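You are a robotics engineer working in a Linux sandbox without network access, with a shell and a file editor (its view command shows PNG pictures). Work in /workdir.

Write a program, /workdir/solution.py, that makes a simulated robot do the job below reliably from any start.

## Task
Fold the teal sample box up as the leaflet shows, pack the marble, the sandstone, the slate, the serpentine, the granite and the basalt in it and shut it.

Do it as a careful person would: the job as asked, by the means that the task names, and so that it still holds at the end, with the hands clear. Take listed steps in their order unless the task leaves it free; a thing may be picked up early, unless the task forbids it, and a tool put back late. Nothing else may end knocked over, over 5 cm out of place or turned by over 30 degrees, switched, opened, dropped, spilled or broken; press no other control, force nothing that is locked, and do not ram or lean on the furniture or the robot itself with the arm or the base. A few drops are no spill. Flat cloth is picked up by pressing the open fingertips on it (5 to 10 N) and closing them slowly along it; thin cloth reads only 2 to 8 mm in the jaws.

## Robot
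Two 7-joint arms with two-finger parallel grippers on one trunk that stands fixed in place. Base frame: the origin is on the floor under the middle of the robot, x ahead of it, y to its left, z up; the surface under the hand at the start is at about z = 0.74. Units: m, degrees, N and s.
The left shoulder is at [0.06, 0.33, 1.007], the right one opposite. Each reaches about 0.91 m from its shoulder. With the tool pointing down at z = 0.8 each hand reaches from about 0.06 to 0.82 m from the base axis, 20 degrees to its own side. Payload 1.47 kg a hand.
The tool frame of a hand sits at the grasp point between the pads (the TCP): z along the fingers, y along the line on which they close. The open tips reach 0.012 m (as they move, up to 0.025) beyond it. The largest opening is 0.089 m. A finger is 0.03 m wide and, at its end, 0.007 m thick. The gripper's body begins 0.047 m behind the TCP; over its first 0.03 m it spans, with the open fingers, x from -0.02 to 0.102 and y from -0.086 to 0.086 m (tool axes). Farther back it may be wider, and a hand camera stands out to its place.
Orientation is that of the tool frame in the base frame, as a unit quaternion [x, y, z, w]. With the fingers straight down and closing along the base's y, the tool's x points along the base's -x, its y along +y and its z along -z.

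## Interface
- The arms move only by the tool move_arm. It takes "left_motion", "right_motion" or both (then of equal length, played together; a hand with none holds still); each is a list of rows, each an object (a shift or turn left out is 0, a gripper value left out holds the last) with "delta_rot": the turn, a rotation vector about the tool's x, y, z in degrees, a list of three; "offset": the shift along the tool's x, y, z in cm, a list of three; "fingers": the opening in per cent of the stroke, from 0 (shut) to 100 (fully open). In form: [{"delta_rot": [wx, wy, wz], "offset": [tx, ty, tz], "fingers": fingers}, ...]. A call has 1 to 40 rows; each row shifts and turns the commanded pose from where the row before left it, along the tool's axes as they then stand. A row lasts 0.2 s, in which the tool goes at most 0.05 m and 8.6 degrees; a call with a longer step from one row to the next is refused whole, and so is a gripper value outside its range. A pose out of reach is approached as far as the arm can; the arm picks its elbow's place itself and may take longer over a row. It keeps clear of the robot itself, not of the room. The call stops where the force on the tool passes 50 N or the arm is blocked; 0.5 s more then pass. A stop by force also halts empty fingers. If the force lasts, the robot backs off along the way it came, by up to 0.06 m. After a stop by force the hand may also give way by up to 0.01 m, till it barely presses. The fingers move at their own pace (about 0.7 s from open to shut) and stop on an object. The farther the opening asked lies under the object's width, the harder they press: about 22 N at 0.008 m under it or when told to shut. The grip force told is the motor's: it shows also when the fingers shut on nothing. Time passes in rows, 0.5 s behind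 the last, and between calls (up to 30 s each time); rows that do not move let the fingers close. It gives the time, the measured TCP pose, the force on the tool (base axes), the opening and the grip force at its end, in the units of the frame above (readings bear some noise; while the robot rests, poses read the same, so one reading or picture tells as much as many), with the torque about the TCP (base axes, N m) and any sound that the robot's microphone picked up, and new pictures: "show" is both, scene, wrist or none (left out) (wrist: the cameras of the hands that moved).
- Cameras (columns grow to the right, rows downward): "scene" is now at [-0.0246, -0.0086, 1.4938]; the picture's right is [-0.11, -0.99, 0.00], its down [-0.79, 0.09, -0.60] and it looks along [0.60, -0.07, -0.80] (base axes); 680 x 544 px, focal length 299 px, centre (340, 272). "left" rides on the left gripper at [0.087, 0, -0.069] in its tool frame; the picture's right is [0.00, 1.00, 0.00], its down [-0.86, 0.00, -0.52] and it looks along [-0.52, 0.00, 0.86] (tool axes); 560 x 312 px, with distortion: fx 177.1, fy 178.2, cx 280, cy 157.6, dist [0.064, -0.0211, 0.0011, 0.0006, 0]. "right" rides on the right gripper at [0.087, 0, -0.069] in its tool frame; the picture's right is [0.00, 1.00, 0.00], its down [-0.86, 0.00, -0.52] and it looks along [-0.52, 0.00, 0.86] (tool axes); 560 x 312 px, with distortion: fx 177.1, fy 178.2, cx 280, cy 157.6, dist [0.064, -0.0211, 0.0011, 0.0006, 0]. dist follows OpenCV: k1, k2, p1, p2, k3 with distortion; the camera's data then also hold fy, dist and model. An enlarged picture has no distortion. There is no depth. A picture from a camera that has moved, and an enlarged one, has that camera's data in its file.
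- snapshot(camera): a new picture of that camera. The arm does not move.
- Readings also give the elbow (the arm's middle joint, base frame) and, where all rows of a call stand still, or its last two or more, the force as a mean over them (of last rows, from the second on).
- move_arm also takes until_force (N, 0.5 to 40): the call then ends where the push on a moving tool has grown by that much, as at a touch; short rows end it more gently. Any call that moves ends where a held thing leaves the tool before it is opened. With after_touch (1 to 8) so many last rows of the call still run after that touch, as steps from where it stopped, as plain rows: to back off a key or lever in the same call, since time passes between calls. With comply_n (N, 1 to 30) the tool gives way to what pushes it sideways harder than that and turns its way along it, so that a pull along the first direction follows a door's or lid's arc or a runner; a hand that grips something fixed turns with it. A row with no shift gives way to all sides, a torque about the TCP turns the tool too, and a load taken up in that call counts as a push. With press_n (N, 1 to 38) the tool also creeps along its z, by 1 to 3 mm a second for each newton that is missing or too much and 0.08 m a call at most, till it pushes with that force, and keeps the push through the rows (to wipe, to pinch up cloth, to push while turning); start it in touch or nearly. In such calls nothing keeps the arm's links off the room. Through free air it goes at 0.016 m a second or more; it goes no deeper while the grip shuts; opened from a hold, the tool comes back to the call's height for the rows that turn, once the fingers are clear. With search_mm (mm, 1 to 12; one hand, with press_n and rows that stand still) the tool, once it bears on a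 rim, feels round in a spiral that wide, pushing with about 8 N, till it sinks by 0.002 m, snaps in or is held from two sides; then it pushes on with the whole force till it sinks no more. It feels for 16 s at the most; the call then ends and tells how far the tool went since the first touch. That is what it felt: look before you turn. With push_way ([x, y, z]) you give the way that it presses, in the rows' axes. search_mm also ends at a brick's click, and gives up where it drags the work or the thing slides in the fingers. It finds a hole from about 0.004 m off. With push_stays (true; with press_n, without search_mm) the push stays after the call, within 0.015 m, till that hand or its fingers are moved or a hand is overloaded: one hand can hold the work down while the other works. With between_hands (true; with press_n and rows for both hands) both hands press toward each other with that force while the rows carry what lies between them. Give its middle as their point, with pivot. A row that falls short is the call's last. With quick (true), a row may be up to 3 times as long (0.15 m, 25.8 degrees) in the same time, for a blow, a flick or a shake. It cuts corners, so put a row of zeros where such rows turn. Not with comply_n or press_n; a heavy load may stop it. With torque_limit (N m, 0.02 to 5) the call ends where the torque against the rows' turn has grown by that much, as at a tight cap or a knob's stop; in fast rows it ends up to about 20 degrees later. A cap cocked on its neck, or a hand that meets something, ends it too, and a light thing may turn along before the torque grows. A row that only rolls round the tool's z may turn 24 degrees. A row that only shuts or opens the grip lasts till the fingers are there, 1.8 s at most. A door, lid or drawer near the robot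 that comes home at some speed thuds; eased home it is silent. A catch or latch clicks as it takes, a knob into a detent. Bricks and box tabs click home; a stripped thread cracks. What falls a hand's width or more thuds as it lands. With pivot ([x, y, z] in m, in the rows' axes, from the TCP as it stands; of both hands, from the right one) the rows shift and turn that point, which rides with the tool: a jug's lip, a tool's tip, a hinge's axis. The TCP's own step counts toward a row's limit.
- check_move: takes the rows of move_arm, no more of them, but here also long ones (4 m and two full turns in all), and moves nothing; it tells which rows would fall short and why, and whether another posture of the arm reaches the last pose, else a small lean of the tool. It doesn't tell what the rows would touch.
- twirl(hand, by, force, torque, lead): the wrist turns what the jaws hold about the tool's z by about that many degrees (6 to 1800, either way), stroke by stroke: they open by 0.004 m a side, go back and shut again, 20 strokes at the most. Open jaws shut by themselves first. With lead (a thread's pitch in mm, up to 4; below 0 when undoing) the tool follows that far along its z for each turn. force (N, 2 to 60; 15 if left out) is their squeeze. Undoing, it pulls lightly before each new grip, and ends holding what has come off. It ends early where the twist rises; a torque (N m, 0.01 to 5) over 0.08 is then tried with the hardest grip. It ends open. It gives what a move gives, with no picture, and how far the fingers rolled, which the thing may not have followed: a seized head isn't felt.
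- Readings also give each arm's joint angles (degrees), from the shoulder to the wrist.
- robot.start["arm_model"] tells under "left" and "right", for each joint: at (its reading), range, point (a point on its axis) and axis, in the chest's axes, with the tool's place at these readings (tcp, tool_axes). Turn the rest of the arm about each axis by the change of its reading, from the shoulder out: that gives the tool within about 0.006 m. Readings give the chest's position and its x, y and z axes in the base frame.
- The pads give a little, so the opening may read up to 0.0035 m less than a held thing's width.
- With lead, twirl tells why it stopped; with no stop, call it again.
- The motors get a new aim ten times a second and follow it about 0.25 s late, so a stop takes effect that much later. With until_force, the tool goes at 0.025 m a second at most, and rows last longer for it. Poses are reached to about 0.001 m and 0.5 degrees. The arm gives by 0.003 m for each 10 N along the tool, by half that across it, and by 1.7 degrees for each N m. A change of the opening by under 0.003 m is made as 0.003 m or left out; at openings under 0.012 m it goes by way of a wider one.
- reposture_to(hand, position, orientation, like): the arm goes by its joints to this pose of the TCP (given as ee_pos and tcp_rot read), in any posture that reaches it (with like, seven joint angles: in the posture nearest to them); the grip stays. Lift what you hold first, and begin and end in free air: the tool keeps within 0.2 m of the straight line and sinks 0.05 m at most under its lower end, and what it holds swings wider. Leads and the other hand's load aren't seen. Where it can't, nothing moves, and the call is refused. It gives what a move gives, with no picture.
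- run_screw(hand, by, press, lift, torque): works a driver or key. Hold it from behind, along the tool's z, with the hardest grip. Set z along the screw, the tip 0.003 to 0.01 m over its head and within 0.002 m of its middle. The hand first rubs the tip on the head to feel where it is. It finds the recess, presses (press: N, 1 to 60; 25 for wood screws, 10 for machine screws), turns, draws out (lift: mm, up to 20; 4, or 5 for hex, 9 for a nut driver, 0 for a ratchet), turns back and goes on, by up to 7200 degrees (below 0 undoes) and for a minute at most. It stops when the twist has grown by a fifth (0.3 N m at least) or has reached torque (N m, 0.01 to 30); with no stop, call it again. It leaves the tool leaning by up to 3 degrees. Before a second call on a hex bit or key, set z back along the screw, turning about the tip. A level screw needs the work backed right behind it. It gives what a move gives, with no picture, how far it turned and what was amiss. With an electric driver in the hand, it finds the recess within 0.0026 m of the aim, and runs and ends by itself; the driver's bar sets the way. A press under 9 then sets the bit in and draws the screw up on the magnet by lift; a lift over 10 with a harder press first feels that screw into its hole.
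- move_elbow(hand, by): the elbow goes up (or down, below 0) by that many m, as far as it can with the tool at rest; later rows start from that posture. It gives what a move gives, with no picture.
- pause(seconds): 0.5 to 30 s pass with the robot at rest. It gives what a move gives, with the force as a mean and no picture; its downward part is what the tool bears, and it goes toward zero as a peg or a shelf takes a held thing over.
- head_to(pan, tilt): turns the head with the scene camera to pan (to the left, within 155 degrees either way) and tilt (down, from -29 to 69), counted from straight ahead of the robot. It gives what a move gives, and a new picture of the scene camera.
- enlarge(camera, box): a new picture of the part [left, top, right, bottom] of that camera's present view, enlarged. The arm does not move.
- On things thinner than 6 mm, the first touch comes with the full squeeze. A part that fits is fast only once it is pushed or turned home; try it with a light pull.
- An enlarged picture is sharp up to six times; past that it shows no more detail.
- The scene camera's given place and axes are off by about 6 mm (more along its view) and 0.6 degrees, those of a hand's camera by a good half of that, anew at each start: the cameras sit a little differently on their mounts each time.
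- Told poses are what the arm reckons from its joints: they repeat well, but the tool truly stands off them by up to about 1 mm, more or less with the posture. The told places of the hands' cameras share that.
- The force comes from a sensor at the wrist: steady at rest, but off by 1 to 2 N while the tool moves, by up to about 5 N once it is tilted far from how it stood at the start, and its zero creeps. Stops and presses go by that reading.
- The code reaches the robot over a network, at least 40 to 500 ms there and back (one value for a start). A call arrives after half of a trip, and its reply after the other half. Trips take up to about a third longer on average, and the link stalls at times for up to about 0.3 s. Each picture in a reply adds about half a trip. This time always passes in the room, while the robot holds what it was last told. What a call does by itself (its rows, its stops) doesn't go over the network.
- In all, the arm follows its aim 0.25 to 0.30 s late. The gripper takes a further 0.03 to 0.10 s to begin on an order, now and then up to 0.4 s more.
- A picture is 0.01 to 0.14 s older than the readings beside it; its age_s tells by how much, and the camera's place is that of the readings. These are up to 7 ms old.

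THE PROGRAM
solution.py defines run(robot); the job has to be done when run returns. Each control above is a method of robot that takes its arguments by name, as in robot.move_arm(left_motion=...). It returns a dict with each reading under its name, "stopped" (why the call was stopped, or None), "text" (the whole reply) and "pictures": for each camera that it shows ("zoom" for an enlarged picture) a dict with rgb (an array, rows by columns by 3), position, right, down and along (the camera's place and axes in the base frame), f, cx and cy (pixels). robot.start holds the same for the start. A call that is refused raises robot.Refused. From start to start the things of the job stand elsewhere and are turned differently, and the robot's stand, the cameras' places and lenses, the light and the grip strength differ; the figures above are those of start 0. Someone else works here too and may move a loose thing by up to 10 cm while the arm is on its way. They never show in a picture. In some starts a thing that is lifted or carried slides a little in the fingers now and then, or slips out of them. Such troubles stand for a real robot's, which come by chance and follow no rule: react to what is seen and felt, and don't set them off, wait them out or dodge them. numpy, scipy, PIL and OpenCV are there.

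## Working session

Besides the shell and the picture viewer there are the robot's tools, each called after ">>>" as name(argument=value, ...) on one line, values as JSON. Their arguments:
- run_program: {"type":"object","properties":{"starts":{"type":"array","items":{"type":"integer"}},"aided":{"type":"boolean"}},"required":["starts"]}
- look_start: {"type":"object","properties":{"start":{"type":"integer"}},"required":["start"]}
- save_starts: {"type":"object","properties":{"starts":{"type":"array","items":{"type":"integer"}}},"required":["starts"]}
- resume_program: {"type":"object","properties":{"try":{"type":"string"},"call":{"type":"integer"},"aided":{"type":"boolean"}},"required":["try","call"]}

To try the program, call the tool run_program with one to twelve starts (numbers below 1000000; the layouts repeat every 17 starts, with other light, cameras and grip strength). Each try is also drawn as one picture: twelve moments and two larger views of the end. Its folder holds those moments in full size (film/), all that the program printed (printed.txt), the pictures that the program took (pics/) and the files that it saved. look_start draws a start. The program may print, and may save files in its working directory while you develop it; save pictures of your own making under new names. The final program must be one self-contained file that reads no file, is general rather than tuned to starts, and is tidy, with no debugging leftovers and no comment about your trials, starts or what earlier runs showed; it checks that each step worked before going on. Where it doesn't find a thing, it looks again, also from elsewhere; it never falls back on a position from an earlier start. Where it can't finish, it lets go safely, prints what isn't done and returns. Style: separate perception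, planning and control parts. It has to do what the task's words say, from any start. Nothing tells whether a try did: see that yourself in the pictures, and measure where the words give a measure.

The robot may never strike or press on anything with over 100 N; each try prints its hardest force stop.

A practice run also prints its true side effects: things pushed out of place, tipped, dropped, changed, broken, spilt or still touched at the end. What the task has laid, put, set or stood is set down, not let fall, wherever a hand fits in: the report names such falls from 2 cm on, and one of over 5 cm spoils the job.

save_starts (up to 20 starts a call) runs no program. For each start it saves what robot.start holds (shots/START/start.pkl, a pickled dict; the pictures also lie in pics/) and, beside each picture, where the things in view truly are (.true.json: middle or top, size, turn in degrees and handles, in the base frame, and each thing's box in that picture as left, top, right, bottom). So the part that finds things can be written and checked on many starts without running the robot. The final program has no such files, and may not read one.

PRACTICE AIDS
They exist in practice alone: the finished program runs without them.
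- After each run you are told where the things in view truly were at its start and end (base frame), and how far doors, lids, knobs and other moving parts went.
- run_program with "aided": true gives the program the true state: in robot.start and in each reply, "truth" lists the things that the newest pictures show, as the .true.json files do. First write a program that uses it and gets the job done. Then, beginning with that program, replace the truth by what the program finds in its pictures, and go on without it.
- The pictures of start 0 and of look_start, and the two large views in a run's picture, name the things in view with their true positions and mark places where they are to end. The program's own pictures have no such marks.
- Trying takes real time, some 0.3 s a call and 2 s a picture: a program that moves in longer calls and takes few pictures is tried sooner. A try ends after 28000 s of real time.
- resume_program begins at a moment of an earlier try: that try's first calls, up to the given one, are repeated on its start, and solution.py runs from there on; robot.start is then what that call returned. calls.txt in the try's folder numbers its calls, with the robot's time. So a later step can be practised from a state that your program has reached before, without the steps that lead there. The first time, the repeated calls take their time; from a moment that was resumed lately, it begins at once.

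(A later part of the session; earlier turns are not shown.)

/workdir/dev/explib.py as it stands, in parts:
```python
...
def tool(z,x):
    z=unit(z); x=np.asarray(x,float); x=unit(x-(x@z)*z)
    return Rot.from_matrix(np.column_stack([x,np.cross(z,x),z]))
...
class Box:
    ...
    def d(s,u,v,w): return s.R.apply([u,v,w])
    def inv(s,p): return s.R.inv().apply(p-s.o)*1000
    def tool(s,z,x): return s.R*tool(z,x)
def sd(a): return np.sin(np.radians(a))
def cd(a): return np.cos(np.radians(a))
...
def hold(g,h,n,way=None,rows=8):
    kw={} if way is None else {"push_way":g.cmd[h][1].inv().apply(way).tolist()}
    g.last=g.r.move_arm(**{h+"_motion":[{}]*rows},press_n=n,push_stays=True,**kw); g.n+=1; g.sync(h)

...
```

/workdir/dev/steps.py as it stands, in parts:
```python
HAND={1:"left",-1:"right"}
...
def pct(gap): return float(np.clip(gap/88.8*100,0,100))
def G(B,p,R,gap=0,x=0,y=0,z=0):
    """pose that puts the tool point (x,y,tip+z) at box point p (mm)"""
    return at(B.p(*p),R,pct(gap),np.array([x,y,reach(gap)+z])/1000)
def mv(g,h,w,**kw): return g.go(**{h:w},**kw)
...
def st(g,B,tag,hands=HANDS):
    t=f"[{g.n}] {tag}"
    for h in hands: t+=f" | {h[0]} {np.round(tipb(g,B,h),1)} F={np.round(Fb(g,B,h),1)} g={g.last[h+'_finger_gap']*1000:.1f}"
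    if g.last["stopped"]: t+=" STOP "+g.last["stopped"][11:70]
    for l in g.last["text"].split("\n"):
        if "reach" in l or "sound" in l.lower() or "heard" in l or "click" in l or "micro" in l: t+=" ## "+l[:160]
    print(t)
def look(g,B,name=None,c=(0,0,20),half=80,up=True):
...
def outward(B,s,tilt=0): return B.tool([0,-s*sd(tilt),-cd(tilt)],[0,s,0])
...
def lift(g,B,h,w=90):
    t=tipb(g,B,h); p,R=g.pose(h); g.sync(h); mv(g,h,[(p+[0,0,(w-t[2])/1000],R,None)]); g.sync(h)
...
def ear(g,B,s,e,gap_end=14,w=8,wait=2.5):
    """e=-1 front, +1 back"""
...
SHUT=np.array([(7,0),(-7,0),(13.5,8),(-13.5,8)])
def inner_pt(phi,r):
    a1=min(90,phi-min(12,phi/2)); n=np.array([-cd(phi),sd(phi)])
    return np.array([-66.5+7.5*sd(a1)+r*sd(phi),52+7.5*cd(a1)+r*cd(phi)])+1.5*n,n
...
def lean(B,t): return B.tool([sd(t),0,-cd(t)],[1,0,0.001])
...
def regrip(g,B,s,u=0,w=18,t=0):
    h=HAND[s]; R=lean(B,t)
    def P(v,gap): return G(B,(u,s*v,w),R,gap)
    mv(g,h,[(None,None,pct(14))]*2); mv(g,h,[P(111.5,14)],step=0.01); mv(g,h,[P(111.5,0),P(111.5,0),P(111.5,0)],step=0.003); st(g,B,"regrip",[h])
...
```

View /workdir/v/m.png

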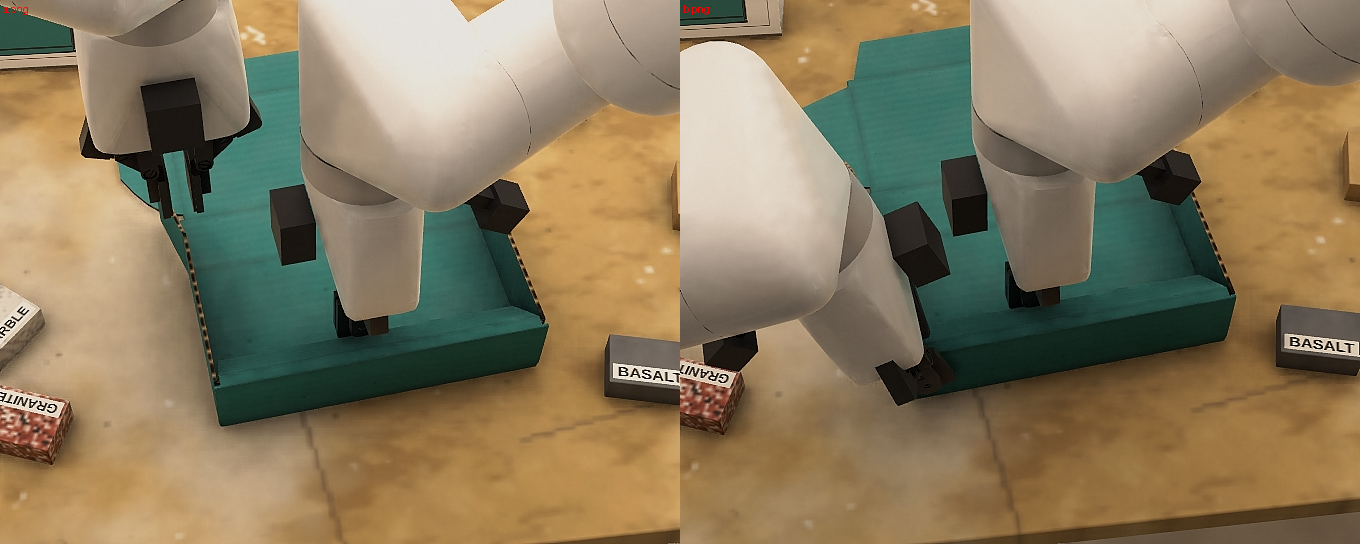

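```bash
cd /workdir && cat >> dev/steps.py <<'E'
def roll3(g,B,s=-1,v=15,t0=24,tilt=15):
    h=HAND[s]; R=outward(B,s,tilt)
    def P(u,w): return G(B,(u,s*(v+15),w),R,x=15.5)
    mv(g,h,[P(-192,120),P(-192,21)])
    mv(g,h,[P(-66.5-13.5-107*cd(th)-1.5*sd(th),107*sd(th)-23) for th in range(t0,91,4)],step=0.008); st(g,B,"up",[h])
    def A(phi):
        c,n=inner_pt(phi,30+6*min(1,phi/90)); c=c+n*(SHUT@-n).max()-[2*np.clip((phi-50)/40,0,1),0]
        return P(*c)
    mv(g,h,[A(phi) for phi in range(5,106,5)],step=0.004); st(g,B,"roll105"); look(g,B,up=False)
    mv(g,h,[A(phi) for phi in range(110,161,5)],step=0.004); st(g,B,"roll160"); look(g,B,up=False)
    mv(g,h,[P(-30,14),P(-24,7)],step=0.003); st(g,B,"low"); look(g,B,up=False)
    hold(g,h,22,[0,0,-1],rows=8); st(g,B,"hold"); look(g,B,up=False)
def pinch_front(g,B,s,v,tilt=0,w=16):
    h=HAND[s]; R=outward(B,s,tilt)
    def P(c,d,gap,f=None): return G(B,(c,s*(v+d*sd(tilt)),w+d*cd(tilt)),R,gap)[:2]+(pct(gap if f is None else f),)
    mv(g,h,[P(-52,70,52),P(-52,40,52)]); mv(g,h,[P(-52,0,52)],step=0.015); st(g,B,"down")
    for c,gap,f in ((-52,36,36),(-57,22,22),(-61,14,8),(-62.5,10,0)):
        mv(g,h,[P(c,0,gap,f)]*3,step=0.003); st(g,B,f"pinch{f} {g.last[h+'_gripper_force']}"); look(g,B,up=False)
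E
sed -n 1,200p runs/028_start0/solution.py | tail -8
cat > dev/e10.py <<'E'
def main(g):
    B=Box([0.535,-0.092],6.4)
    g.r.pause(seconds=0.5)
    regrip(g,B,1,u=38); look(g,B)
    roll3(g,B)
    mv(g,"left",[G(B,(38,111.5,18),lean(B,0),14)]*3+[G(B,(38,111.5,85),lean(B,0),14)]); st(g,B,"free"); look(g,B,"a")
    mv(g,"left",[G(B,(-55,125,95),outward(B,1),52)])
    pinch_front(g,B,1,82); look(g,B,"b")
E
cat dev/explib.py dev/kin.py dev/steps.py dev/e10.py > solution.py
```

```text
    R=g.pose(h)[1]; o=(R.inv().apply(d)*100/rows).tolist()
    g.last=g.r.move_arm(**{h+"_motion":[{"offset":o}]*rows+[{}]*n},**kw); g.n+=1; g.sync(h)
def hold_at(g,B,s,u,v,n=22,R=None):
    h=HAND[s]; R=outward(B,s,12) if R is None else R
    mv(g,h,[G(B,(u,v,80),R),G(B,(u,v,20),R),G(B,(u,v,9),R)])
    hold(g,h,n,[0,0,-1],rows=8); st(g,B,"hold",[h])
    F=g.force(h)*[1,1,0]
    nudge(g,h,F*0.0005,2,press_n=n,push_stays=True,push_way=R.inv().apply([0,0,-1]).tolist()); st(g,B,"relief",[h])
```

>>> resume_program(try="025_start0", call=71, aided=true)

```text
start 0: the program ran to its end; ended at 229 s after 30 calls; force stops 0; side effects: samplebox is still touched; samplebox front is still touched; samplebox inner is still touched; picture: runs/033_start0/film.png
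truly, at the start (base frame, m): teal sample box middle [0.529, -0.088, 0.741], turned -84.0 degrees; marble middle [0.521, 0.16, 0.75], turned -40.0 degrees; teal sample box inside top [0.531, -0.088, 0.743], turned -84.0 degrees; sandstone middle [0.584, -0.371, 0.75], turned -15.0 degrees; slate middle [0.697, -0.277, 0.75], turned 101.0 degrees; serpentine middle [0.545, 0.295, 0.75], turned 49.0 degrees; granite middle [0.441, 0.14, 0.75], turned 69.0 degrees; basalt middle [0.435, -0.288, 0.75], turned -105.0 degrees; teal sample box left front ear middle [0.422, 0.038, 0.741], turned to -0.0 degrees (shut 90.0, open 0.0); teal sample box left side middle [0.514, 0.048, 0.741], turned to 0.0 degrees (shut 90.0, open 0.0); teal sample box right side middle [0.545, -0.224, 0.741], turned to 0.0 degrees (shut 90.0, open 0.0); teal sample box right back ear middle [0.636, -0.214, 0.741], turned to 0.0 degrees (shut 90.0, open 0.0); teal sample box right front ear middle [0.453, -0.234, 0.741], turned to -0.0 degrees (shut 90.0, open 0.0); teal sample box left back ear middle [0.605, 0.059, 0.741], turned to 0.0 degrees (shut 90.0, open 0.0); teal sample box front wall middle [0.438, -0.098, 0.741], turned to -0.0 degrees (shut 90.0, open 0.0); teal sample box wall top middle [0.409, -0.102, 0.741], turned to -0.0 degrees (shut 90.0, open 0.0)
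truly, at the end (base frame, m): teal sample box middle [0.534, -0.092, 0.741], turned -83.0 degrees; marble middle [0.521, 0.16, 0.75], turned -40.0 degrees; teal sample box inside top [0.536, -0.092, 0.743], turned -83.0 degrees; sandstone middle [0.584, -0.371, 0.75], turned -15.0 degrees; serpentine middle [0.545, 0.295, 0.75], turned 49.0 degrees; granite middle [0.441, 0.14, 0.75], turned 69.0 degrees; basalt middle [0.435, -0.288, 0.75], turned -105.0 degrees; teal sample box left front ear middle [0.461, -0.018, 0.767], turned to 89.5 degrees (shut 90.0, open 0.0); teal sample box inner wall middle [0.482, -0.098, 0.769], turned to 69.3 degrees (shut 90.0, open 0.0); teal sample box front wall middle [0.467, -0.1, 0.767], turned to 88.8 degrees (shut 90.0, open 0.0); teal sample box wall top middle [0.47, -0.1, 0.792], turned to 92.1 degrees (shut 90.0, open 0.0); teal sample box left side middle [0.521, 0.019, 0.767], turned to 90.0 degrees (shut 90.0, open 0.0); teal sample box right front ear middle [0.481, -0.181, 0.767], turned to 89.5 degrees (shut 90.0, open 0.0); teal sample box right side middle [0.547, -0.203, 0.767], turned to 90.0 degrees (shut 90.0, open 0.0); teal sample box back wall middle [0.626, -0.081, 0.741], turned to 0.0 degrees (shut 90.0, open 0.0); teal sample box right back ear middle [0.638, -0.198, 0.767], turned to -12.4 degrees (shut 90.0, open 0.0)
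truly, parts that move: teal sample box left front ear turns from 90 (shut) to 0 (open) degrees: -0 at the start, -0 to 108.7 on the way, 89.5 at the end; teal sample box left side turns from 90 (shut) to 0 (open) degrees: 0 at the start, 0 to 90 on the way, 90 at the end; teal sample box right side turns from 90 (shut) to 0 (open) degrees: 0 at the start, 0 to 90 on the way, 90 at the end; teal sample box right back ear turns from 90 (shut) to 0 (open) degrees: 0 at the start, -12.4 to 0 on the way, -12.4 at the end; teal sample box right front ear turns from 90 (shut) to 0 (open) degrees: -0 at the start, -0 to 100.1 on the way, 89.5 at the end; teal sample box left back ear turns from 90 (shut) to 0 (open) degrees: 0 at the start, -12.4 to 0 on the way, -12.4 at the end; teal sample box front wall turns from 90 (shut) to 0 (open) degrees: -0 at the start, -0 to 91.2 on the way, 88.8 at the end; teal sample box wall top turns from 90 (shut) to 0 (open) degrees: -0 at the start, -0 to 97.1 on the way, 92.1 at the end
-84.0 tilt 0
[7] up | r [-86.3 -15.5  88.1] F=[-1.9 -1.2  0.3] g=0.0
[8] roll105 | l [ 40.5 114.   18. ] F=[4.  0.4 0.7] g=3.6 | r [-24.4 -14.2  58.3] F=[-5.9 -0.8 12.8] g=0.0
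   T: inner=29.8 Lside=89.9 top=64.2 Lbear=-12.4 fwall=91.1 Rfear=100.0 Lfear=108.0 Rside=85.3 box=[0.541, -0.092, 0.741] -82.0 tilt 0
[10] roll160 | l [ 37.7 112.1  17.9] F=[-0.1 -0.4  2. ] g=3.2 | r [-34.  -14.4  31.2] F=[2.4 0.4 5. ] g=0.0
   T: inner=44.9 top=96.3 Lside=89.9 fwall=88.3 Lbear=-12.4 Rfear=90.0 Rside=90.0 Lfear=90.0 box=[0.535, -0.093, 0.741] -83.0 tilt 0
[12] low | l [ 38.  112.4  17.9] F=[-2.1 -0.5  2.5] g=2.9 | r [-21.6 -14.5  14.9] F=[1.5 0.1 3.8] g=0.0
   T: inner=45.7 Lside=90.0 top=96.5 fwall=88.4 Lbear=-12.4 Rfear=89.9 Rside=90.0 Lfear=89.9 box=[0.534, -0.093, 0.741] -84.0 tilt 0
[14] hold | l [ 38.  112.5  17.9] F=[-0.4 -0.5  1.4] g=2.9 | r [-20.7 -14.9   6.5] F=[-5.8 -2.9 21.6] g=0.0
   T: inner=50.8 Lside=90.0 fwall=88.5 top=97.1 Lbear=-12.4 Rfear=89.5 Rside=90.0 Lfear=89.5 box=[0.534, -0.093, 0.741] -84.0 tilt 0
[16] free | l [ 37.9 111.   85.7] F=[-0.3  0.2  0.5] g=13.9 | r [-20.5 -14.8   6.5] F=[-5.9 -2.9 21.8] g=0.0
   T: inner=50.8 fwall=88.5 top=97.1 Rfear=89.5 Rside=90.0 Lside=90.0 Lbear=-12.4 Lfear=89.5 box=[0.534, -0.093, 0.741] -84.0 tilt 0
[20] down | l [-51.9  81.4  15.7] F=[-0.4  0.4  0.4] g=52.0 | r [-19.2 -14.8   6.5] F=[-5.1 -1.4 21.1] g=0.0
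[21] pinch36 0.0 | l [-52.4  81.6  16.3] F=[-0.5  0.4  0.2] g=36.0 | r [-19.2 -14.8   6.5] F=[-4.9 -1.5 20.9] g=0.0
   T: Lfear=89.5 inner=50.8 fwall=88.5 top=97.0 Lside=90.0 Rfear=89.5 Rside=90.0 bwall=0.0 box=[0.535, -0.092, 0.741] -84.0 tilt 0
[23] pinch22 4.0 | l [-55.2  81.7  16.3] F=[ 2.1 -1.3  0.4] g=24.0 | r [-18.9 -14.9   6.2] F=[-4.9 -1.2 20.8] g=0.0
   T: Lfear=89.5 inner=59.7 fwall=88.8 top=96.9 Lside=90.0 Rfear=89.5 Rside=90.0 bwall=0.0 box=[0.535, -0.092, 0.741] -84.0 tilt 0
[25] pinch8 21.1 | l [-57.5  82.   16.5] F=[ 5.3 -1.3  0.2] g=21.1 | r [-19.1 -14.7   6.2] F=[-5.7 -1.4 21.2] g=0.0
   T: Lfear=89.5 inner=68.0 fwall=88.8 top=93.0 Lside=90.0 Rfear=89.5 Rside=90.0 bwall=0.0 box=[0.534, -0.092, 0.741] -83.0 tilt 0
[27] pinch0 20.0 | l [-58.5  81.8  16.4] F=[ 5.6 -1.   0.3] g=21.1 | r [-19.3 -14.5   6.2] F=[-5.8 -1.1 21.2] g=0.0
   T: Lfear=89.5 inner=68.9 fwall=88.8 top=92.3 Lside=90.0 Rfear=89.5 Rside=90.0 bwall=0.0 box=[0.534, -0.092, 0.741] -83.0 tilt 0
   T: Lfear=89.5 inner=69.1 fwall=88.8 top=92.2 Lside=90.0 Rfear=89.5 Rside=90.0 bwall=0.0 box=[0.534, -0.092, 0.741] -83.0 tilt 0
```

```bash
cd /workdir && sed -n 86,96p runs/033_start0/calls.txt
cat > dev/e10.py <<'E'
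def main(g):
    B=Box([0.5345,-0.092],6.4); s=1; v=78; h="left"; R=outward(B,1)
    def P(c,w,gap,f=None,R=R): return G(B,(c,s*v,w),R,gap)[:2]+(pct(gap if f is None else f),)
    mv(g,h,[P(-50,15,52),P(-50,6,52)],step=0.005); st(g,B,"down",[h])
    for c,gap,f in ((-52,36,36),(-55,24,22),(-58,18,0),(-59,16,0)):
        mv(g,h,[P(c,6,gap,f)]*3,step=0.003); st(g,B,f"pinch{f} {g.last[h+'_gripper_force']}",[h]); look(g,B,up=False)
    for t in (5,10,0):
        mv(g,h,[P(-59,6+t*0.15,16,0,R=B.tool([sd(t),0,-cd(t)],[0,1,0]))]*3,ang=2); st(g,B,f"tilt{t} {g.last[h+'_gripper_force']}",[h]); look(g,B,up=False)
E
cat dev/explib.py dev/kin.py dev/steps.py dev/e10.py > solution.py
```

```text
86 210.8 s move_arm
87 211.2 s enlarge
88 213.3 s move_arm
89 213.7 s enlarge
90 217.3 s move_arm
91 218.7 s move_arm
92 220.2 s move_arm
93 221.7 s move_arm
94 222.0 s enlarge
95 223.9 s move_arm
96 224.2 s enlarge
```

>>> resume_program(try="033_start0", call=92, aided=true)

```text
start 0: the program ran to its end; ended at 239 s after 16 calls; force stops 0; side effects: samplebox is still touched; samplebox front is still touched; samplebox inner is still touched; picture: runs/034_start0/film.png
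truly, at the start (base frame, m): teal sample box middle [0.529, -0.088, 0.741], turned -84.0 degrees; marble middle [0.521, 0.16, 0.75], turned -40.0 degrees; teal sample box inside top [0.531, -0.088, 0.743], turned -84.0 degrees; sandstone middle [0.584, -0.371, 0.75], turned -15.0 degrees; slate middle [0.697, -0.277, 0.75], turned 101.0 degrees; serpentine middle [0.545, 0.295, 0.75], turned 49.0 degrees; granite middle [0.441, 0.14, 0.75], turned 69.0 degrees; basalt middle [0.435, -0.288, 0.75], turned -105.0 degrees; teal sample box left front ear middle [0.422, 0.038, 0.741], turned to -0.0 degrees (shut 90.0, open 0.0); teal sample box left side middle [0.514, 0.048, 0.741], turned to 0.0 degrees (shut 90.0, open 0.0); teal sample box right side middle [0.545, -0.224, 0.741], turned to 0.0 degrees (shut 90.0, open 0.0); teal sample box right back ear middle [0.636, -0.214, 0.741], turned to 0.0 degrees (shut 90.0, open 0.0); teal sample box right front ear middle [0.453, -0.234, 0.741], turned to -0.0 degrees (shut 90.0, open 0.0); teal sample box left back ear middle [0.605, 0.059, 0.741], turned to 0.0 degrees (shut 90.0, open 0.0); teal sample box front wall middle [0.438, -0.098, 0.741], turned to -0.0 degrees (shut 90.0, open 0.0); teal sample box wall top middle [0.409, -0.102, 0.741], turned to -0.0 degrees (shut 90.0, open 0.0)
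truly, at the end (base frame, m): teal sample box middle [0.537, -0.092, 0.741], turned -84.0 degrees; marble middle [0.521, 0.16, 0.75], turned -40.0 degrees; teal sample box inside top [0.538, -0.092, 0.743], turned -84.0 degrees; sandstone middle [0.584, -0.371, 0.75], turned -15.0 degrees; serpentine middle [0.545, 0.295, 0.75], turned 49.0 degrees; granite middle [0.441, 0.14, 0.75], turned 69.0 degrees; basalt middle [0.435, -0.288, 0.75], turned -105.0 degrees; teal sample box left front ear middle [0.465, -0.017, 0.768], turned to 89.6 degrees (shut 90.0, open 0.0); teal sample box inner wall middle [0.477, -0.099, 0.769], turned to 101.5 degrees (shut 90.0, open 0.0); teal sample box front wall middle [0.471, -0.099, 0.767], turned to 89.9 degrees (shut 90.0, open 0.0); teal sample box wall top middle [0.474, -0.099, 0.793], turned to 79.0 degrees (shut 90.0, open 0.0); teal sample box left side middle [0.525, 0.019, 0.767], turned to 88.8 degrees (shut 90.0, open 0.0); teal sample box right front ear middle [0.483, -0.181, 0.768], turned to 89.6 degrees (shut 90.0, open 0.0); teal sample box right side middle [0.549, -0.203, 0.767], turned to 88.8 degrees (shut 90.0, open 0.0); teal sample box back wall middle [0.629, -0.082, 0.741], turned to 0.0 degrees (shut 90.0, open 0.0); teal sample box right back ear middle [0.64, -0.199, 0.767], turned to -12.3 degrees (shut 90.0, open 0.0)
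truly, parts that move: teal sample box left front ear turns from 90 (shut) to 0 (open) degrees: -0 at the start, -0 to 108.7 on the way, 89.6 at the end; teal sample box left side turns from 90 (shut) to 0 (open) degrees: 0 at the start, 0 to 90 on the way, 88.8 at the end; teal sample box right side turns from 90 (shut) to 0 (open) degrees: 0 at the start, 0 to 90 on the way, 88.8 at the end; teal sample box right back ear turns from 90 (shut) to 0 (open) degrees: 0 at the start, -12.3 to 0 on the way, -12.3 at the end; teal sample box right front ear turns from 90 (shut) to 0 (open) degrees: -0 at the start, -0 to 100.1 on the way, 89.6 at the end; teal sample box left back ear turns from 90 (shut) to 0 (open) degrees: 0 at the start, -12.4 to 0 on the way, -12.4 at the end; teal sample box front wall turns from 90 (shut) to 0 (open) degrees: -0 at the start, -0 to 91.2 on the way, 89.9 at the end; teal sample box wall top turns from 90 (shut) to 0 (open) degrees: -0 at the start, -0 to 97.1 on the way, 79 at the end
[1] down | l [-50.1  78.4   6.3] F=[-0.4  0.3  0.4] g=52.0
[2] pinch36 3.1 | l [-50.2  78.7   5. ] F=[ 4.5 -1.3  0.3] g=37.2
   T: Lfear=89.5 inner=51.1 fwall=88.5 top=96.7 Lside=90.0 Rfear=89.5 Rside=90.0 bwall=0.0 box=[0.534, -0.092, 0.741] -84.0 tilt 0
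[5] pinch22 7.7 | l [-55.3  79.3   3.7] F=[-0.7  2.8  0.4] g=25.2
   T: Lfear=89.5 inner=70.0 fwall=88.8 top=91.6 Lside=89.3 Rfear=89.5 Rside=89.3 bwall=0.1 box=[0.535, -0.092, 0.741] -84.0 tilt 0
[7] pinch0 19.1 | l [-58.7  79.4   4.6] F=[ 0.8  2.1 -1.1] g=16.3
   T: Lfear=89.6 inner=99.2 fwall=89.2 top=73.0 Lside=88.7 Rfear=89.6 Rside=88.7 bwall=0.1 box=[0.536, -0.092, 0.741] -84.0 tilt 0
[9] pinch0 14.9 | l [-59.3  79.4   4.5] F=[0.  3.  0.1] g=13.9
   T: Lfear=89.6 inner=104.2 fwall=89.5 top=70.5 Lside=88.7 Rfear=89.6 Rside=88.7 bwall=0.1 box=[0.536, -0.092, 0.741] -84.0 tilt 0
[11] tilt5 21.4 | l [-60.2  79.3   4.7] F=[ 2.   3.2 -0.2] g=11.2
   T: Lfear=89.6 inner=108.5 fwall=89.8 top=70.4 Lside=88.6 Rfear=89.6 Rside=88.6 bwall=-0.0 box=[0.536, -0.092, 0.741] -84.0 tilt 0
[13] tilt10 22.0 | l [-60.3  79.1   5.2] F=[ 3.1  2.1 -4.9] g=13.7
   T: Lfear=89.6 inner=108.6 fwall=89.8 top=70.1 Lside=88.6 Rfear=89.6 Rside=88.6 bwall=-0.6 box=[0.536, -0.092, 0.742] -83.0 tilt 1
[15] tilt0 17.4 | l [-61.1  79.    4.6] F=[-2.5  4.8  0.2] g=9.2
   T: Lfear=89.6 inner=101.5 fwall=89.9 top=79.0 Lside=88.8 Rfear=89.6 Rside=88.8 bwall=0.0 box=[0.537, -0.092, 0.741] -84.0 tilt 0
```

```bash
cd /workdir && tail -3 runs/034_start0/calls.txt
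cat > dev/e10.py <<'E'
def main(g):
    B=Box([0.5365,-0.092],6.4); s=1; v=78; h="left"; R=outward(B,1)
    def P(c,w,gap,f=None,R=R): return G(B,(c,s*v,w),R,gap)[:2]+(pct(gap if f is None else f),)
    mv(g,h,[P(-62.5,7,12,12)]*3); st(g,B,"ease",[h]); look(g,B,up=False)
    mv(g,h,[P(-62.5,7,20)]*3); st(g,B,"open",[h]); look(g,B,up=False)
    mv(g,h,[P(-62.5,65,20),P(-62.5,65,0),P(-62.5,65,0),P(-62.5,65,0),P(-62.5,57,0)]); look(g,B,up=False)
    for n in (6,12,20):
        hold(g,h,n,[0,0,-1],rows=6); st(g,B,f"press{n}",[h]); look(g,B,up=False)
    print(g.last["text"][-300:])
    lift(g,B,h,100); look(g,B,"a")
E
cat dev/explib.py dev/kin.py dev/steps.py dev/e10.py > solution.py
```

```text
106 235.8 s enlarge
107 238.2 s move_arm
108 238.6 s enlarge
```

>>> resume_program(try="034_start0", call=108, aided=true)

```text
start 0: the program ran to its end; ended at 256 s after 15 calls; force stops 0; side effects: samplebox is still touched; picture: runs/035_start0/film.png
truly, at the start (base frame, m): teal sample box middle [0.529, -0.088, 0.741], turned -84.0 degrees; marble middle [0.521, 0.16, 0.75], turned -40.0 degrees; teal sample box inside top [0.531, -0.088, 0.743], turned -84.0 degrees; sandstone middle [0.584, -0.371, 0.75], turned -15.0 degrees; slate middle [0.697, -0.277, 0.75], turned 101.0 degrees; serpentine middle [0.545, 0.295, 0.75], turned 49.0 degrees; granite middle [0.441, 0.14, 0.75], turned 69.0 degrees; basalt middle [0.435, -0.288, 0.75], turned -105.0 degrees; teal sample box left front ear middle [0.422, 0.038, 0.741], turned to -0.0 degrees (shut 90.0, open 0.0); teal sample box left side middle [0.514, 0.048, 0.741], turned to 0.0 degrees (shut 90.0, open 0.0); teal sample box right side middle [0.545, -0.224, 0.741], turned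 to 0.0 degrees (shut 90.0, open 0.0); teal sample box right back ear middle [0.636, -0.214, 0.741], turned to 0.0 degrees (shut 90.0, open 0.0); teal sample box right front ear middle [0.453, -0.234, 0.741], turned to -0.0 degrees (shut 90.0, open 0.0); teal sample box left back ear middle [0.605, 0.059, 0.741], turned to 0.0 degrees (shut 90.0, open 0.0); teal sample box front wall middle [0.438, -0.098, 0.741], turned to -0.0 degrees (shut 90.0, open 0.0); teal sample box wall top middle [0.409, -0.102, 0.741], turned to -0.0 degrees (shut 90.0, open 0.0)
truly, at the end (base frame, m): teal sample box middle [0.537, -0.092, 0.741], turned -84.0 degrees; marble middle [0.521, 0.16, 0.75], turned -40.0 degrees; teal sample box inside top [0.539, -0.092, 0.743], turned -84.0 degrees; sandstone middle [0.584, -0.371, 0.75], turned -15.0 degrees; serpentine middle [0.545, 0.295, 0.75], turned 49.0 degrees; granite middle [0.441, 0.14, 0.75], turned 69.0 degrees; basalt middle [0.435, -0.288, 0.75], turned -105.0 degrees; teal sample box inner wall middle [0.478, -0.098, 0.768], turned to 93.5 degrees (shut 90.0, open 0.0); teal sample box front wall middle [0.471, -0.099, 0.767], turned to 89.4 degrees (shut 90.0, open 0.0); teal sample box wall top middle [0.474, -0.099, 0.793], turned to 85.6 degrees (shut 90.0, open 0.0); teal sample box right front ear middle [0.483, -0.181, 0.767], turned to 89.6 degrees (shut 90.0, open 0.0); teal sample box right side middle [0.549, -0.203, 0.767], turned to 89.0 degrees (shut 90.0, open 0.0); teal sample box left side middle [0.526, 0.019, 0.767], turned to 89.0 degrees (shut 90.0, open 0.0); teal sample box back wall middle [0.629, -0.082, 0.741], turned to 0.0 degrees (shut 90.0, open 0.0); teal sample box right back ear middle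 [0.641, -0.2, 0.767], turned to -12.3 degrees (shut 90.0, open 0.0); teal sample box left back ear middle [0.615, 0.035, 0.767], turned to -12.4 degrees (shut 90.0, open 0.0)
truly, parts that move: teal sample box left front ear turns from 90 (shut) to 0 (open) degrees: -0 at the start, -0 to -0 on the way, -0 at the end; teal sample box left side turns from 90 (shut) to 0 (open) degrees: 0 at the start, 0 to 90 on the way, 89 at the end; teal sample box right side turns from 90 (shut) to 0 (open) degrees: 0 at the start, 0 to 90 on the way, 89 at the end; teal sample box right back ear turns from 90 (shut) to 0 (open) degrees: 0 at the start, -12.4 to 0 on the way, -12.3 at the end; teal sample box right front ear turns from 90 (shut) to 0 (open) degrees: -0 at the start, -0 to 90.8 on the way, 89.6 at the end; teal sample box left back ear turns from 90 (shut) to 0 (open) degrees: 0 at the start, -12.4 to 0 on the way, -12.4 at the end; teal sample box front wall turns from 90 (shut) to 0 (open) degrees: -0 at the start, -0 to 90.6 on the way, 89.4 at the end; teal sample box wall top turns from 90 (shut) to 0 (open) degrees: -0 at the start, -0 to 97 on the way, 85.6 at the end
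[1] ease | l [-61.1  76.7   9.4] F=[-2.3 -0.8  0.4] g=12.0
   T: inner=100.0 fwall=89.6 top=79.1 Lside=88.8 Rfear=89.6 Rside=88.8 bwall=0.0 Rbear=-12.3 Lbear=-12.4 box=[0.537, -0.092, 0.741] -84.0 tilt 0
[4] open | l [-61.1  77.    8.6] F=[-0.4  0.6  0.1] g=19.9
   T: inner=100.0 fwall=89.5 top=79.1 Lside=88.7 Rfear=89.6 Rside=88.7 bwall=0.0 Rbear=-12.3 Lbear=-12.4 box=[0.537, -0.092, 0.741] -84.0 tilt 0
   T: inner=100.0 fwall=89.5 top=79.1 Rfear=89.6 Lside=88.7 Rside=88.7 bwall=0.0 Rbear=-12.3 Lbear=-12.4 box=[0.537, -0.092, 0.741] -84.0 tilt 0
[8] press6 | l [-60.4  77.   53.1] F=[-2.4  2.9  7.1] g=0.0 ## heard: click, click
   T: inner=98.3 fwall=89.6 top=80.8 Rfear=89.7 Lside=88.8 Rside=88.8 bwall=0.0 Rbear=-12.3 Lbear=-12.4 box=[0.537, -0.092, 0.741] -84.0 tilt 0
[10] press12 | l [-59.5  77.1  53. ] F=[-2.3  4.1 11.9] g=0.0
   T: inner=98.0 fwall=90.5 top=81.1 Rfear=90.8 Lside=88.8 Rside=88.8 bwall=0.0 Rbear=-12.3 Lbear=-12.4 box=[0.537, -0.092, 0.741] -84.0 tilt 0
[12] press20 | l [-59.2  77.1  52.5] F=[-5.7  7.  19.7] g=0.0
   T: inner=94.2 fwall=90.6 top=85.0 Rfear=90.8 Lside=89.0 Rside=89.0 bwall=0.0 Rbear=-12.3 Lbear=-12.4 box=[0.537, -0.092, 0.741] -84.0 tilt 0
angles: [19.3, 23.4, 2.3, 123.7, 26.9, 30.7, 81.7]
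right_elbow: [0.2151, -0.2741, 1.2549]
left joints allow a turn about the tool's z of: [350.0, -70.0]
chest position: [-0.0008, 0.0002, 1.007]
chest axes: [[1.0, 0.0, 0.0009], [0.0, 1.0, -0.0002], [-0.0009, 0.0002, 1.0]]
head pan, tilt: [-6.4, 52.8]
   T: inner=93.5 fwall=89.4 top=85.6 Rfear=89.6 Rside=89.0 Lside=89.0 bwall=0.0 Rbear=-12.3 Lbear=-12.4 box=[0.537, -0.092, 0.741] -84.0 tilt 0
```

```bash
cd /workdir
python3 - <<'E'
import json,glob,numpy as np
from collections import defaultdict
A=defaultdict(list)
for k in range(17):
  T={}
  for c in ('scene','left','right'):
    try: t=json.load(open(f'shots/{k}/pics/000_{c}.true.json'))
    except: continue
    for x in t['things']: T[x['name']]=x
  b=T.get('teal sample box')
  if not b: continue
  c=np.array(b['centre']); 
  ax=[np.array(x['axis'][:2]) for n,x in T.items() if 'front wall' in n or 'wall top' in n]
  a=np.radians(b['yaw']+90); R=np.array([[np.cos(a),np.sin(a),0],[-np.sin(a),np.cos(a),0],[0,0,1]])
  for n,x in T.items():
    if 'pivot' in x: A[n].append(np.r_[R@(np.array(x['pivot'])-c)*1000,R@(np.array(x['centre'])-c)*1000,(R@(np.array(x['handles'][0])-c)*1000 if 'handles' in x else [0,0,0]),x['shut_open']])
for n,v in A.items(): print(n[16:].ljust(18),len(v),np.round(np.mean(v,0),1))
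E
cat dev/rect.py | head -40
```

```text
left front ear     16 [ -63.3  137.8    0.   -92.6  137.     0.  -115.1  126.8    0.    90.
    0. ]
left side          12 [ -0.2 111.6   0.   -0.3 137.3   0.    0.    0.    0.   90.    0. ]
right side         14 [   0.2 -111.5    0.     0.4 -137.1    0.     0.     0.     0.    90.
    0. ]
right back ear     10 [  63.4 -137.7    0.    92.  -136.9    0.   113.8 -132.5    0.    90.
    0. ]
right front ear    13 [ -63.1 -137.7    0.   -92.4 -137.1    0.  -115.1 -132.8    0.    90.
    0. ]
left back ear      11 [ 63.1 138.    0.   91.5 137.3   0.  113.6 127.1   0.   90.    0. ]
front wall         17 [-66.5  -0.    0.  -92.2   0.1   0.    0.    0.    0.   90.    0. ]
wall top           16 [-1.175e+02 -0.000e+00  0.000e+00 -1.212e+02 -1.000e-01  0.000e+00
  0.000e+00  0.000e+00  0.000e+00  9.000e+01  0.000e+00]
inner wall         12 [-1.244e+02  2.000e-01  0.000e+00 -1.495e+02 -1.000e-01  0.000e+00
 -1.665e+02  0.000e+00  0.000e+00  9.000e+01  0.000e+00]
right lid wing     5 [ 179.8 -106.7    0.   182.6 -125.6    0.   194.9 -141.6    0.    90.
    0. ]
left lid wing      5 [179.1 107.6   0.  181.9 126.3   0.  194.1 142.7   0.   90.    0. ]
back wall          5 [66.6  0.   0.  92.1  0.2  0.   0.   0.   0.  90.   0. ]
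exec(open('/workdir/dev/explib.py').read())
def rectify(P,c,yaw,z,ur,vr,res):
    u=np.array([np.cos(yaw),np.sin(yaw),0]); v=np.array([-u[1],u[0],0])
    U,V=np.meshgrid(np.arange(ur[1],ur[0],-res),np.arange(vr[1],vr[0],-res),indexing='ij')
    X=np.array([c[0],c[1],z])+U[...,None]*u+V[...,None]*v
    px=proj(P,X).astype(np.float32)-0.5
    return cv2.remap(P['rgb'],px[...,0],px[...,1],cv2.INTER_CUBIC)
```

View /workdir/v/rect.png

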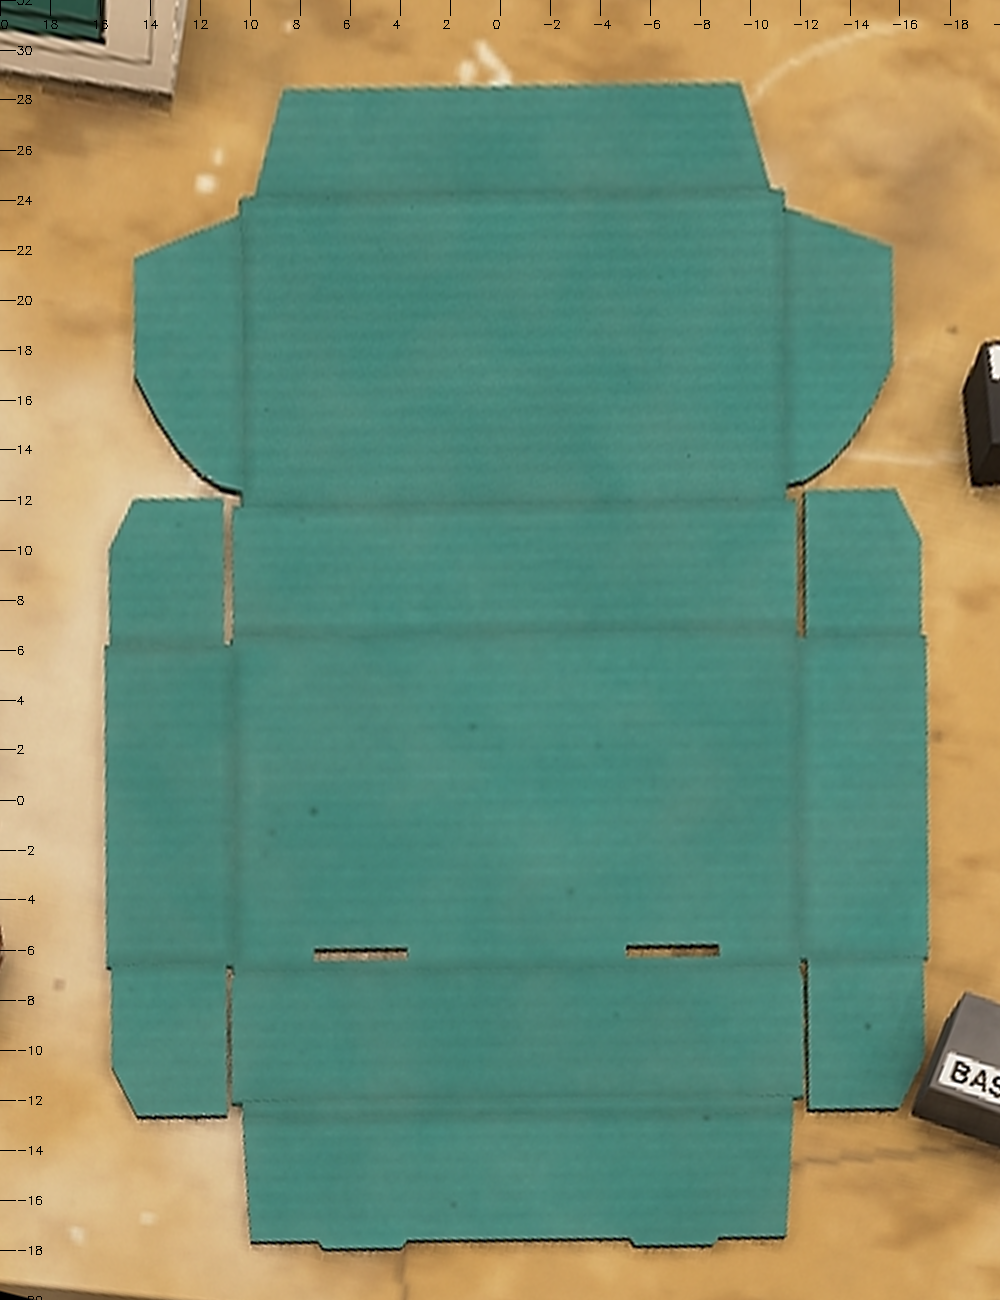

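```bash
cd /workdir
cat >> dev/steps.py <<'E'
def grip_side(g,B,s,u=0,t=0,w=18):
    h=HAND[s]; R=lean(B,t)
    def P(v,d,gap): return G(B,(u,s*v,w+d),R,gap)
    mv(g,h,[P(116,75,44),P(116,45,44)]); mv(g,h,[P(116,0,44)],step=0.015)
    mv(g,h,[P(113.5,0,24),P(111.5,0,12),P(111.5,0,0),P(111.5,0,0)],step=0.003); st(g,B,"grip",[h])
def pitch(g,B,h,pose,u,angs,rise=1.0):
    p,R=pose; c=B.p(u,0,1.5); path=[]
    for a in angs:
        Q=Rot.from_rotvec(B.d(0,-1,0)*np.radians(a))
        path.append((c+Q.apply(p-c)+[0,0,rise*0.001*min(1,abs(a)/10)],Q*R,None))
    mv(g,h,path,step=0.02,ang=5)
def carry_box(g,B,h,B2,up=1.5):
    p,R=g.cmd[h]; Q=B2.R*B.R.inv(); p2=B2.o+Q.apply(p-B.o); z=np.array([0,0,up/1000])
    mv(g,h,[(p+z,R,None),(p2+z,Q*R,None),(p2,Q*R,None)],step=0.015,ang=3)
    B.o=B2.o.copy(); B.R=B2.R
E
cat > dev/e10.py <<'E'
def main(g):
    B=Box([0.537,-0.092],6.4); g.verbose=False
    mv(g,"left",[G(B,(100,150,100),B.tool([0,0,-1],[1,0,0]))])
    ear(g,B,1,1,gap_end=18); g.verbose=True; look(g,B,"e3"); g.verbose=False
    mv(g,"left",[G(B,(35,140,130),lean(B,-55),44)])
    grip_side(g,B,1,u=30,t=-55,w=36); look(g,B,"g")
    lift(g,B,"right",100); mv(g,"right",[G(B,(100,-150,100),B.tool([0,0,-1],[1,0,0]))])
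    ear(g,B,-1,1,gap_end=18); g.verbose=True; look(g,B,"e4")
    mv(g,"right",[G(B,(0,-260,150),B.tool([0,0,-1],[1,0,0]))])
    carry_box(g,B,"left",Box(B.p(-90,0,0),6.4)); st(g,B,"moved",["left"]); look(g,B)
    P=g.cmd["left"]
    pitch(g,B,"left",P,66.5,range(-5,-96,-5)); st(g,B,"pitched",["left"]); look(g,B,"p",up=False,half=110); g.r.pause(seconds=3)
    pitch(g,B,"left",P,66.5,range(-90,1,5)); st(g,B,"back",["left"]); look(g,B,up=False)
    carry_box(g,B,"left",Box([0.45,-0.07],0)); look(g,B,"q",up=False,half=110)
    p,R=g.cmd["left"]; mv(g,"left",[(p,R,pct(30))]*3+[(p+[0,0,.08],R,None)]); look(g,B)
E
cat dev/explib.py dev/kin.py dev/steps.py dev/e10.py > solution.py; tail -1 runs/035_start0/calls.txt
```

```text
123 255.8 s enlarge
```

>>> resume_program(try="035_start0", call=123, aided=true)

```text
start 0: the program ran to its end; ended at 283 s after 13 calls; force stops 0; side effects: samplebox is still touched; picture: runs/036_start0/film.png
truly, at the start (base frame, m): teal sample box middle [0.529, -0.088, 0.741], turned -84.0 degrees; marble middle [0.521, 0.16, 0.75], turned -40.0 degrees; teal sample box inside top [0.531, -0.088, 0.743], turned -84.0 degrees; sandstone middle [0.584, -0.371, 0.75], turned -15.0 degrees; slate middle [0.697, -0.277, 0.75], turned 101.0 degrees; serpentine middle [0.545, 0.295, 0.75], turned 49.0 degrees; granite middle [0.441, 0.14, 0.75], turned 69.0 degrees; basalt middle [0.435, -0.288, 0.75], turned -105.0 degrees; teal sample box left front ear middle [0.422, 0.038, 0.741], turned to -0.0 degrees (shut 90.0, open 0.0); teal sample box left side middle [0.514, 0.048, 0.741], turned to 0.0 degrees (shut 90.0, open 0.0); teal sample box right side middle [0.545, -0.224, 0.741], turned to 0.0 degrees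 (shut 90.0, open 0.0); teal sample box right back ear middle [0.636, -0.214, 0.741], turned to 0.0 degrees (shut 90.0, open 0.0); teal sample box right front ear middle [0.453, -0.234, 0.741], turned to -0.0 degrees (shut 90.0, open 0.0); teal sample box left back ear middle [0.605, 0.059, 0.741], turned to 0.0 degrees (shut 90.0, open 0.0); teal sample box front wall middle [0.438, -0.098, 0.741], turned to -0.0 degrees (shut 90.0, open 0.0); teal sample box wall top middle [0.409, -0.102, 0.741], turned to -0.0 degrees (shut 90.0, open 0.0)
truly, at the end (base frame, m): teal sample box middle [0.538, -0.092, 0.741], turned -84.0 degrees; marble middle [0.521, 0.16, 0.75], turned -40.0 degrees; teal sample box inside top [0.539, -0.092, 0.743], turned -84.0 degrees; sandstone middle [0.584, -0.371, 0.75], turned -15.0 degrees; serpentine middle [0.545, 0.295, 0.75], turned 49.0 degrees; granite middle [0.441, 0.14, 0.75], turned 69.0 degrees; basalt middle [0.435, -0.288, 0.75], turned -105.0 degrees; teal sample box inner wall middle [0.478, -0.098, 0.768], turned to 93.5 degrees (shut 90.0, open 0.0); teal sample box front wall middle [0.471, -0.099, 0.767], turned to 89.4 degrees (shut 90.0, open 0.0); teal sample box wall top middle [0.474, -0.099, 0.793], turned to 85.6 degrees (shut 90.0, open 0.0); teal sample box right front ear middle [0.483, -0.181, 0.768], turned to 89.6 degrees (shut 90.0, open 0.0); teal sample box right side middle [0.55, -0.203, 0.767], turned to 89.0 degrees (shut 90.0, open 0.0); teal sample box left back ear middle [0.589, -0.003, 0.767], turned to 94.5 degrees (shut 90.0, open 0.0); teal sample box left front ear middle [0.466, -0.017, 0.767], turned to 89.6 degrees (shut 90.0, open 0.0); teal sample box back wall middle [0.629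, -0.082, 0.741], turned to 0.0 degrees (shut 90.0, open 0.0); teal sample box left side middle [0.526, 0.019, 0.767], turned to 89.6 degrees (shut 90.0, open 0.0)
truly, parts that move: teal sample box left front ear turns from 90 (shut) to 0 (open) degrees: -0 at the start, -0 to 90.8 on the way, 89.6 at the end; teal sample box left side turns from 90 (shut) to 0 (open) degrees: 0 at the start, 0 to 89.6 on the way, 89.6 at the end; teal sample box right side turns from 90 (shut) to 0 (open) degrees: 0 at the start, 0 to 89 on the way, 89 at the end; teal sample box right back ear turns from 90 (shut) to 0 (open) degrees: 0 at the start, -12.3 to 0 on the way, -12.3 at the end; teal sample box right front ear turns from 90 (shut) to 0 (open) degrees: -0 at the start, -0 to 90.8 on the way, 89.6 at the end; teal sample box left back ear turns from 90 (shut) to 0 (open) degrees: 0 at the start, -12.4 to 162.5 on the way, 94.5 at the end; teal sample box front wall turns from 90 (shut) to 0 (open) degrees: -0 at the start, -0 to 90.6 on the way, 89.4 at the end; teal sample box wall top turns from 90 (shut) to 0 (open) degrees: -0 at the start, -0 to 85.6 on the way, 85.6 at the end
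[4] ear90 | l [ 79.3 101.1   7.8] F=[0.5 0.1 0.7] g=54.4
[5] ear135 | l [41.1 99.9  7.6] F=[0.2 0.1 0.1] g=32.4
[6] pinch | l [ 32.7 104.8   8.2] F=[ 1.4  1.7 -0.2] g=17.5
   T: inner=93.5 fwall=89.4 top=85.6 Rfear=89.6 Lbear=94.5 Rside=89.0 Lfear=89.6 bwall=0.0 Lside=89.6 box=[0.538, -0.092, 0.741] -84.0 tilt 0
!! [11] None ['left hand out of reach, approached as far as the arm can: row 4 (row 4: the arm is stretched; short by 0.004 m and 3.0 degrees)']
inner wall=93.5; front wall=89.4; wall top=85.6; right front ear=89.6; right side=89.0; left back ear=94.5; left front ear=89.6; back wall=0.0; left side=89.6; box=[0.538, -0.092, 0.741] -84.0 tilt 0
```

```bash
cd /workdir && tail -6 runs/036_start0/calls.txt; sed -i -e 's/lean(B,-55)/lean(B,55)/; s/t=-55/t=55/' dev/e10.py && python3 - <<'E'
s=open('/workdir/dev/e10.py').read().split('\n')
s=[l for l in s if 'ear(g,B,1,1' not in l and 'G(B,(100,150,100)' not in l]
open('/workdir/dev/e10.py','w').write('\n'.join(s))
E
cat dev/explib.py dev/kin.py dev/steps.py dev/e10.py > solution.py
```

```text
131 275.7 s snapshot
132 276.2 s enlarge
133 280.4 s move_arm
134 280.7 s enlarge
135 282.8 s move_arm
136 283.1 s enlarge
```

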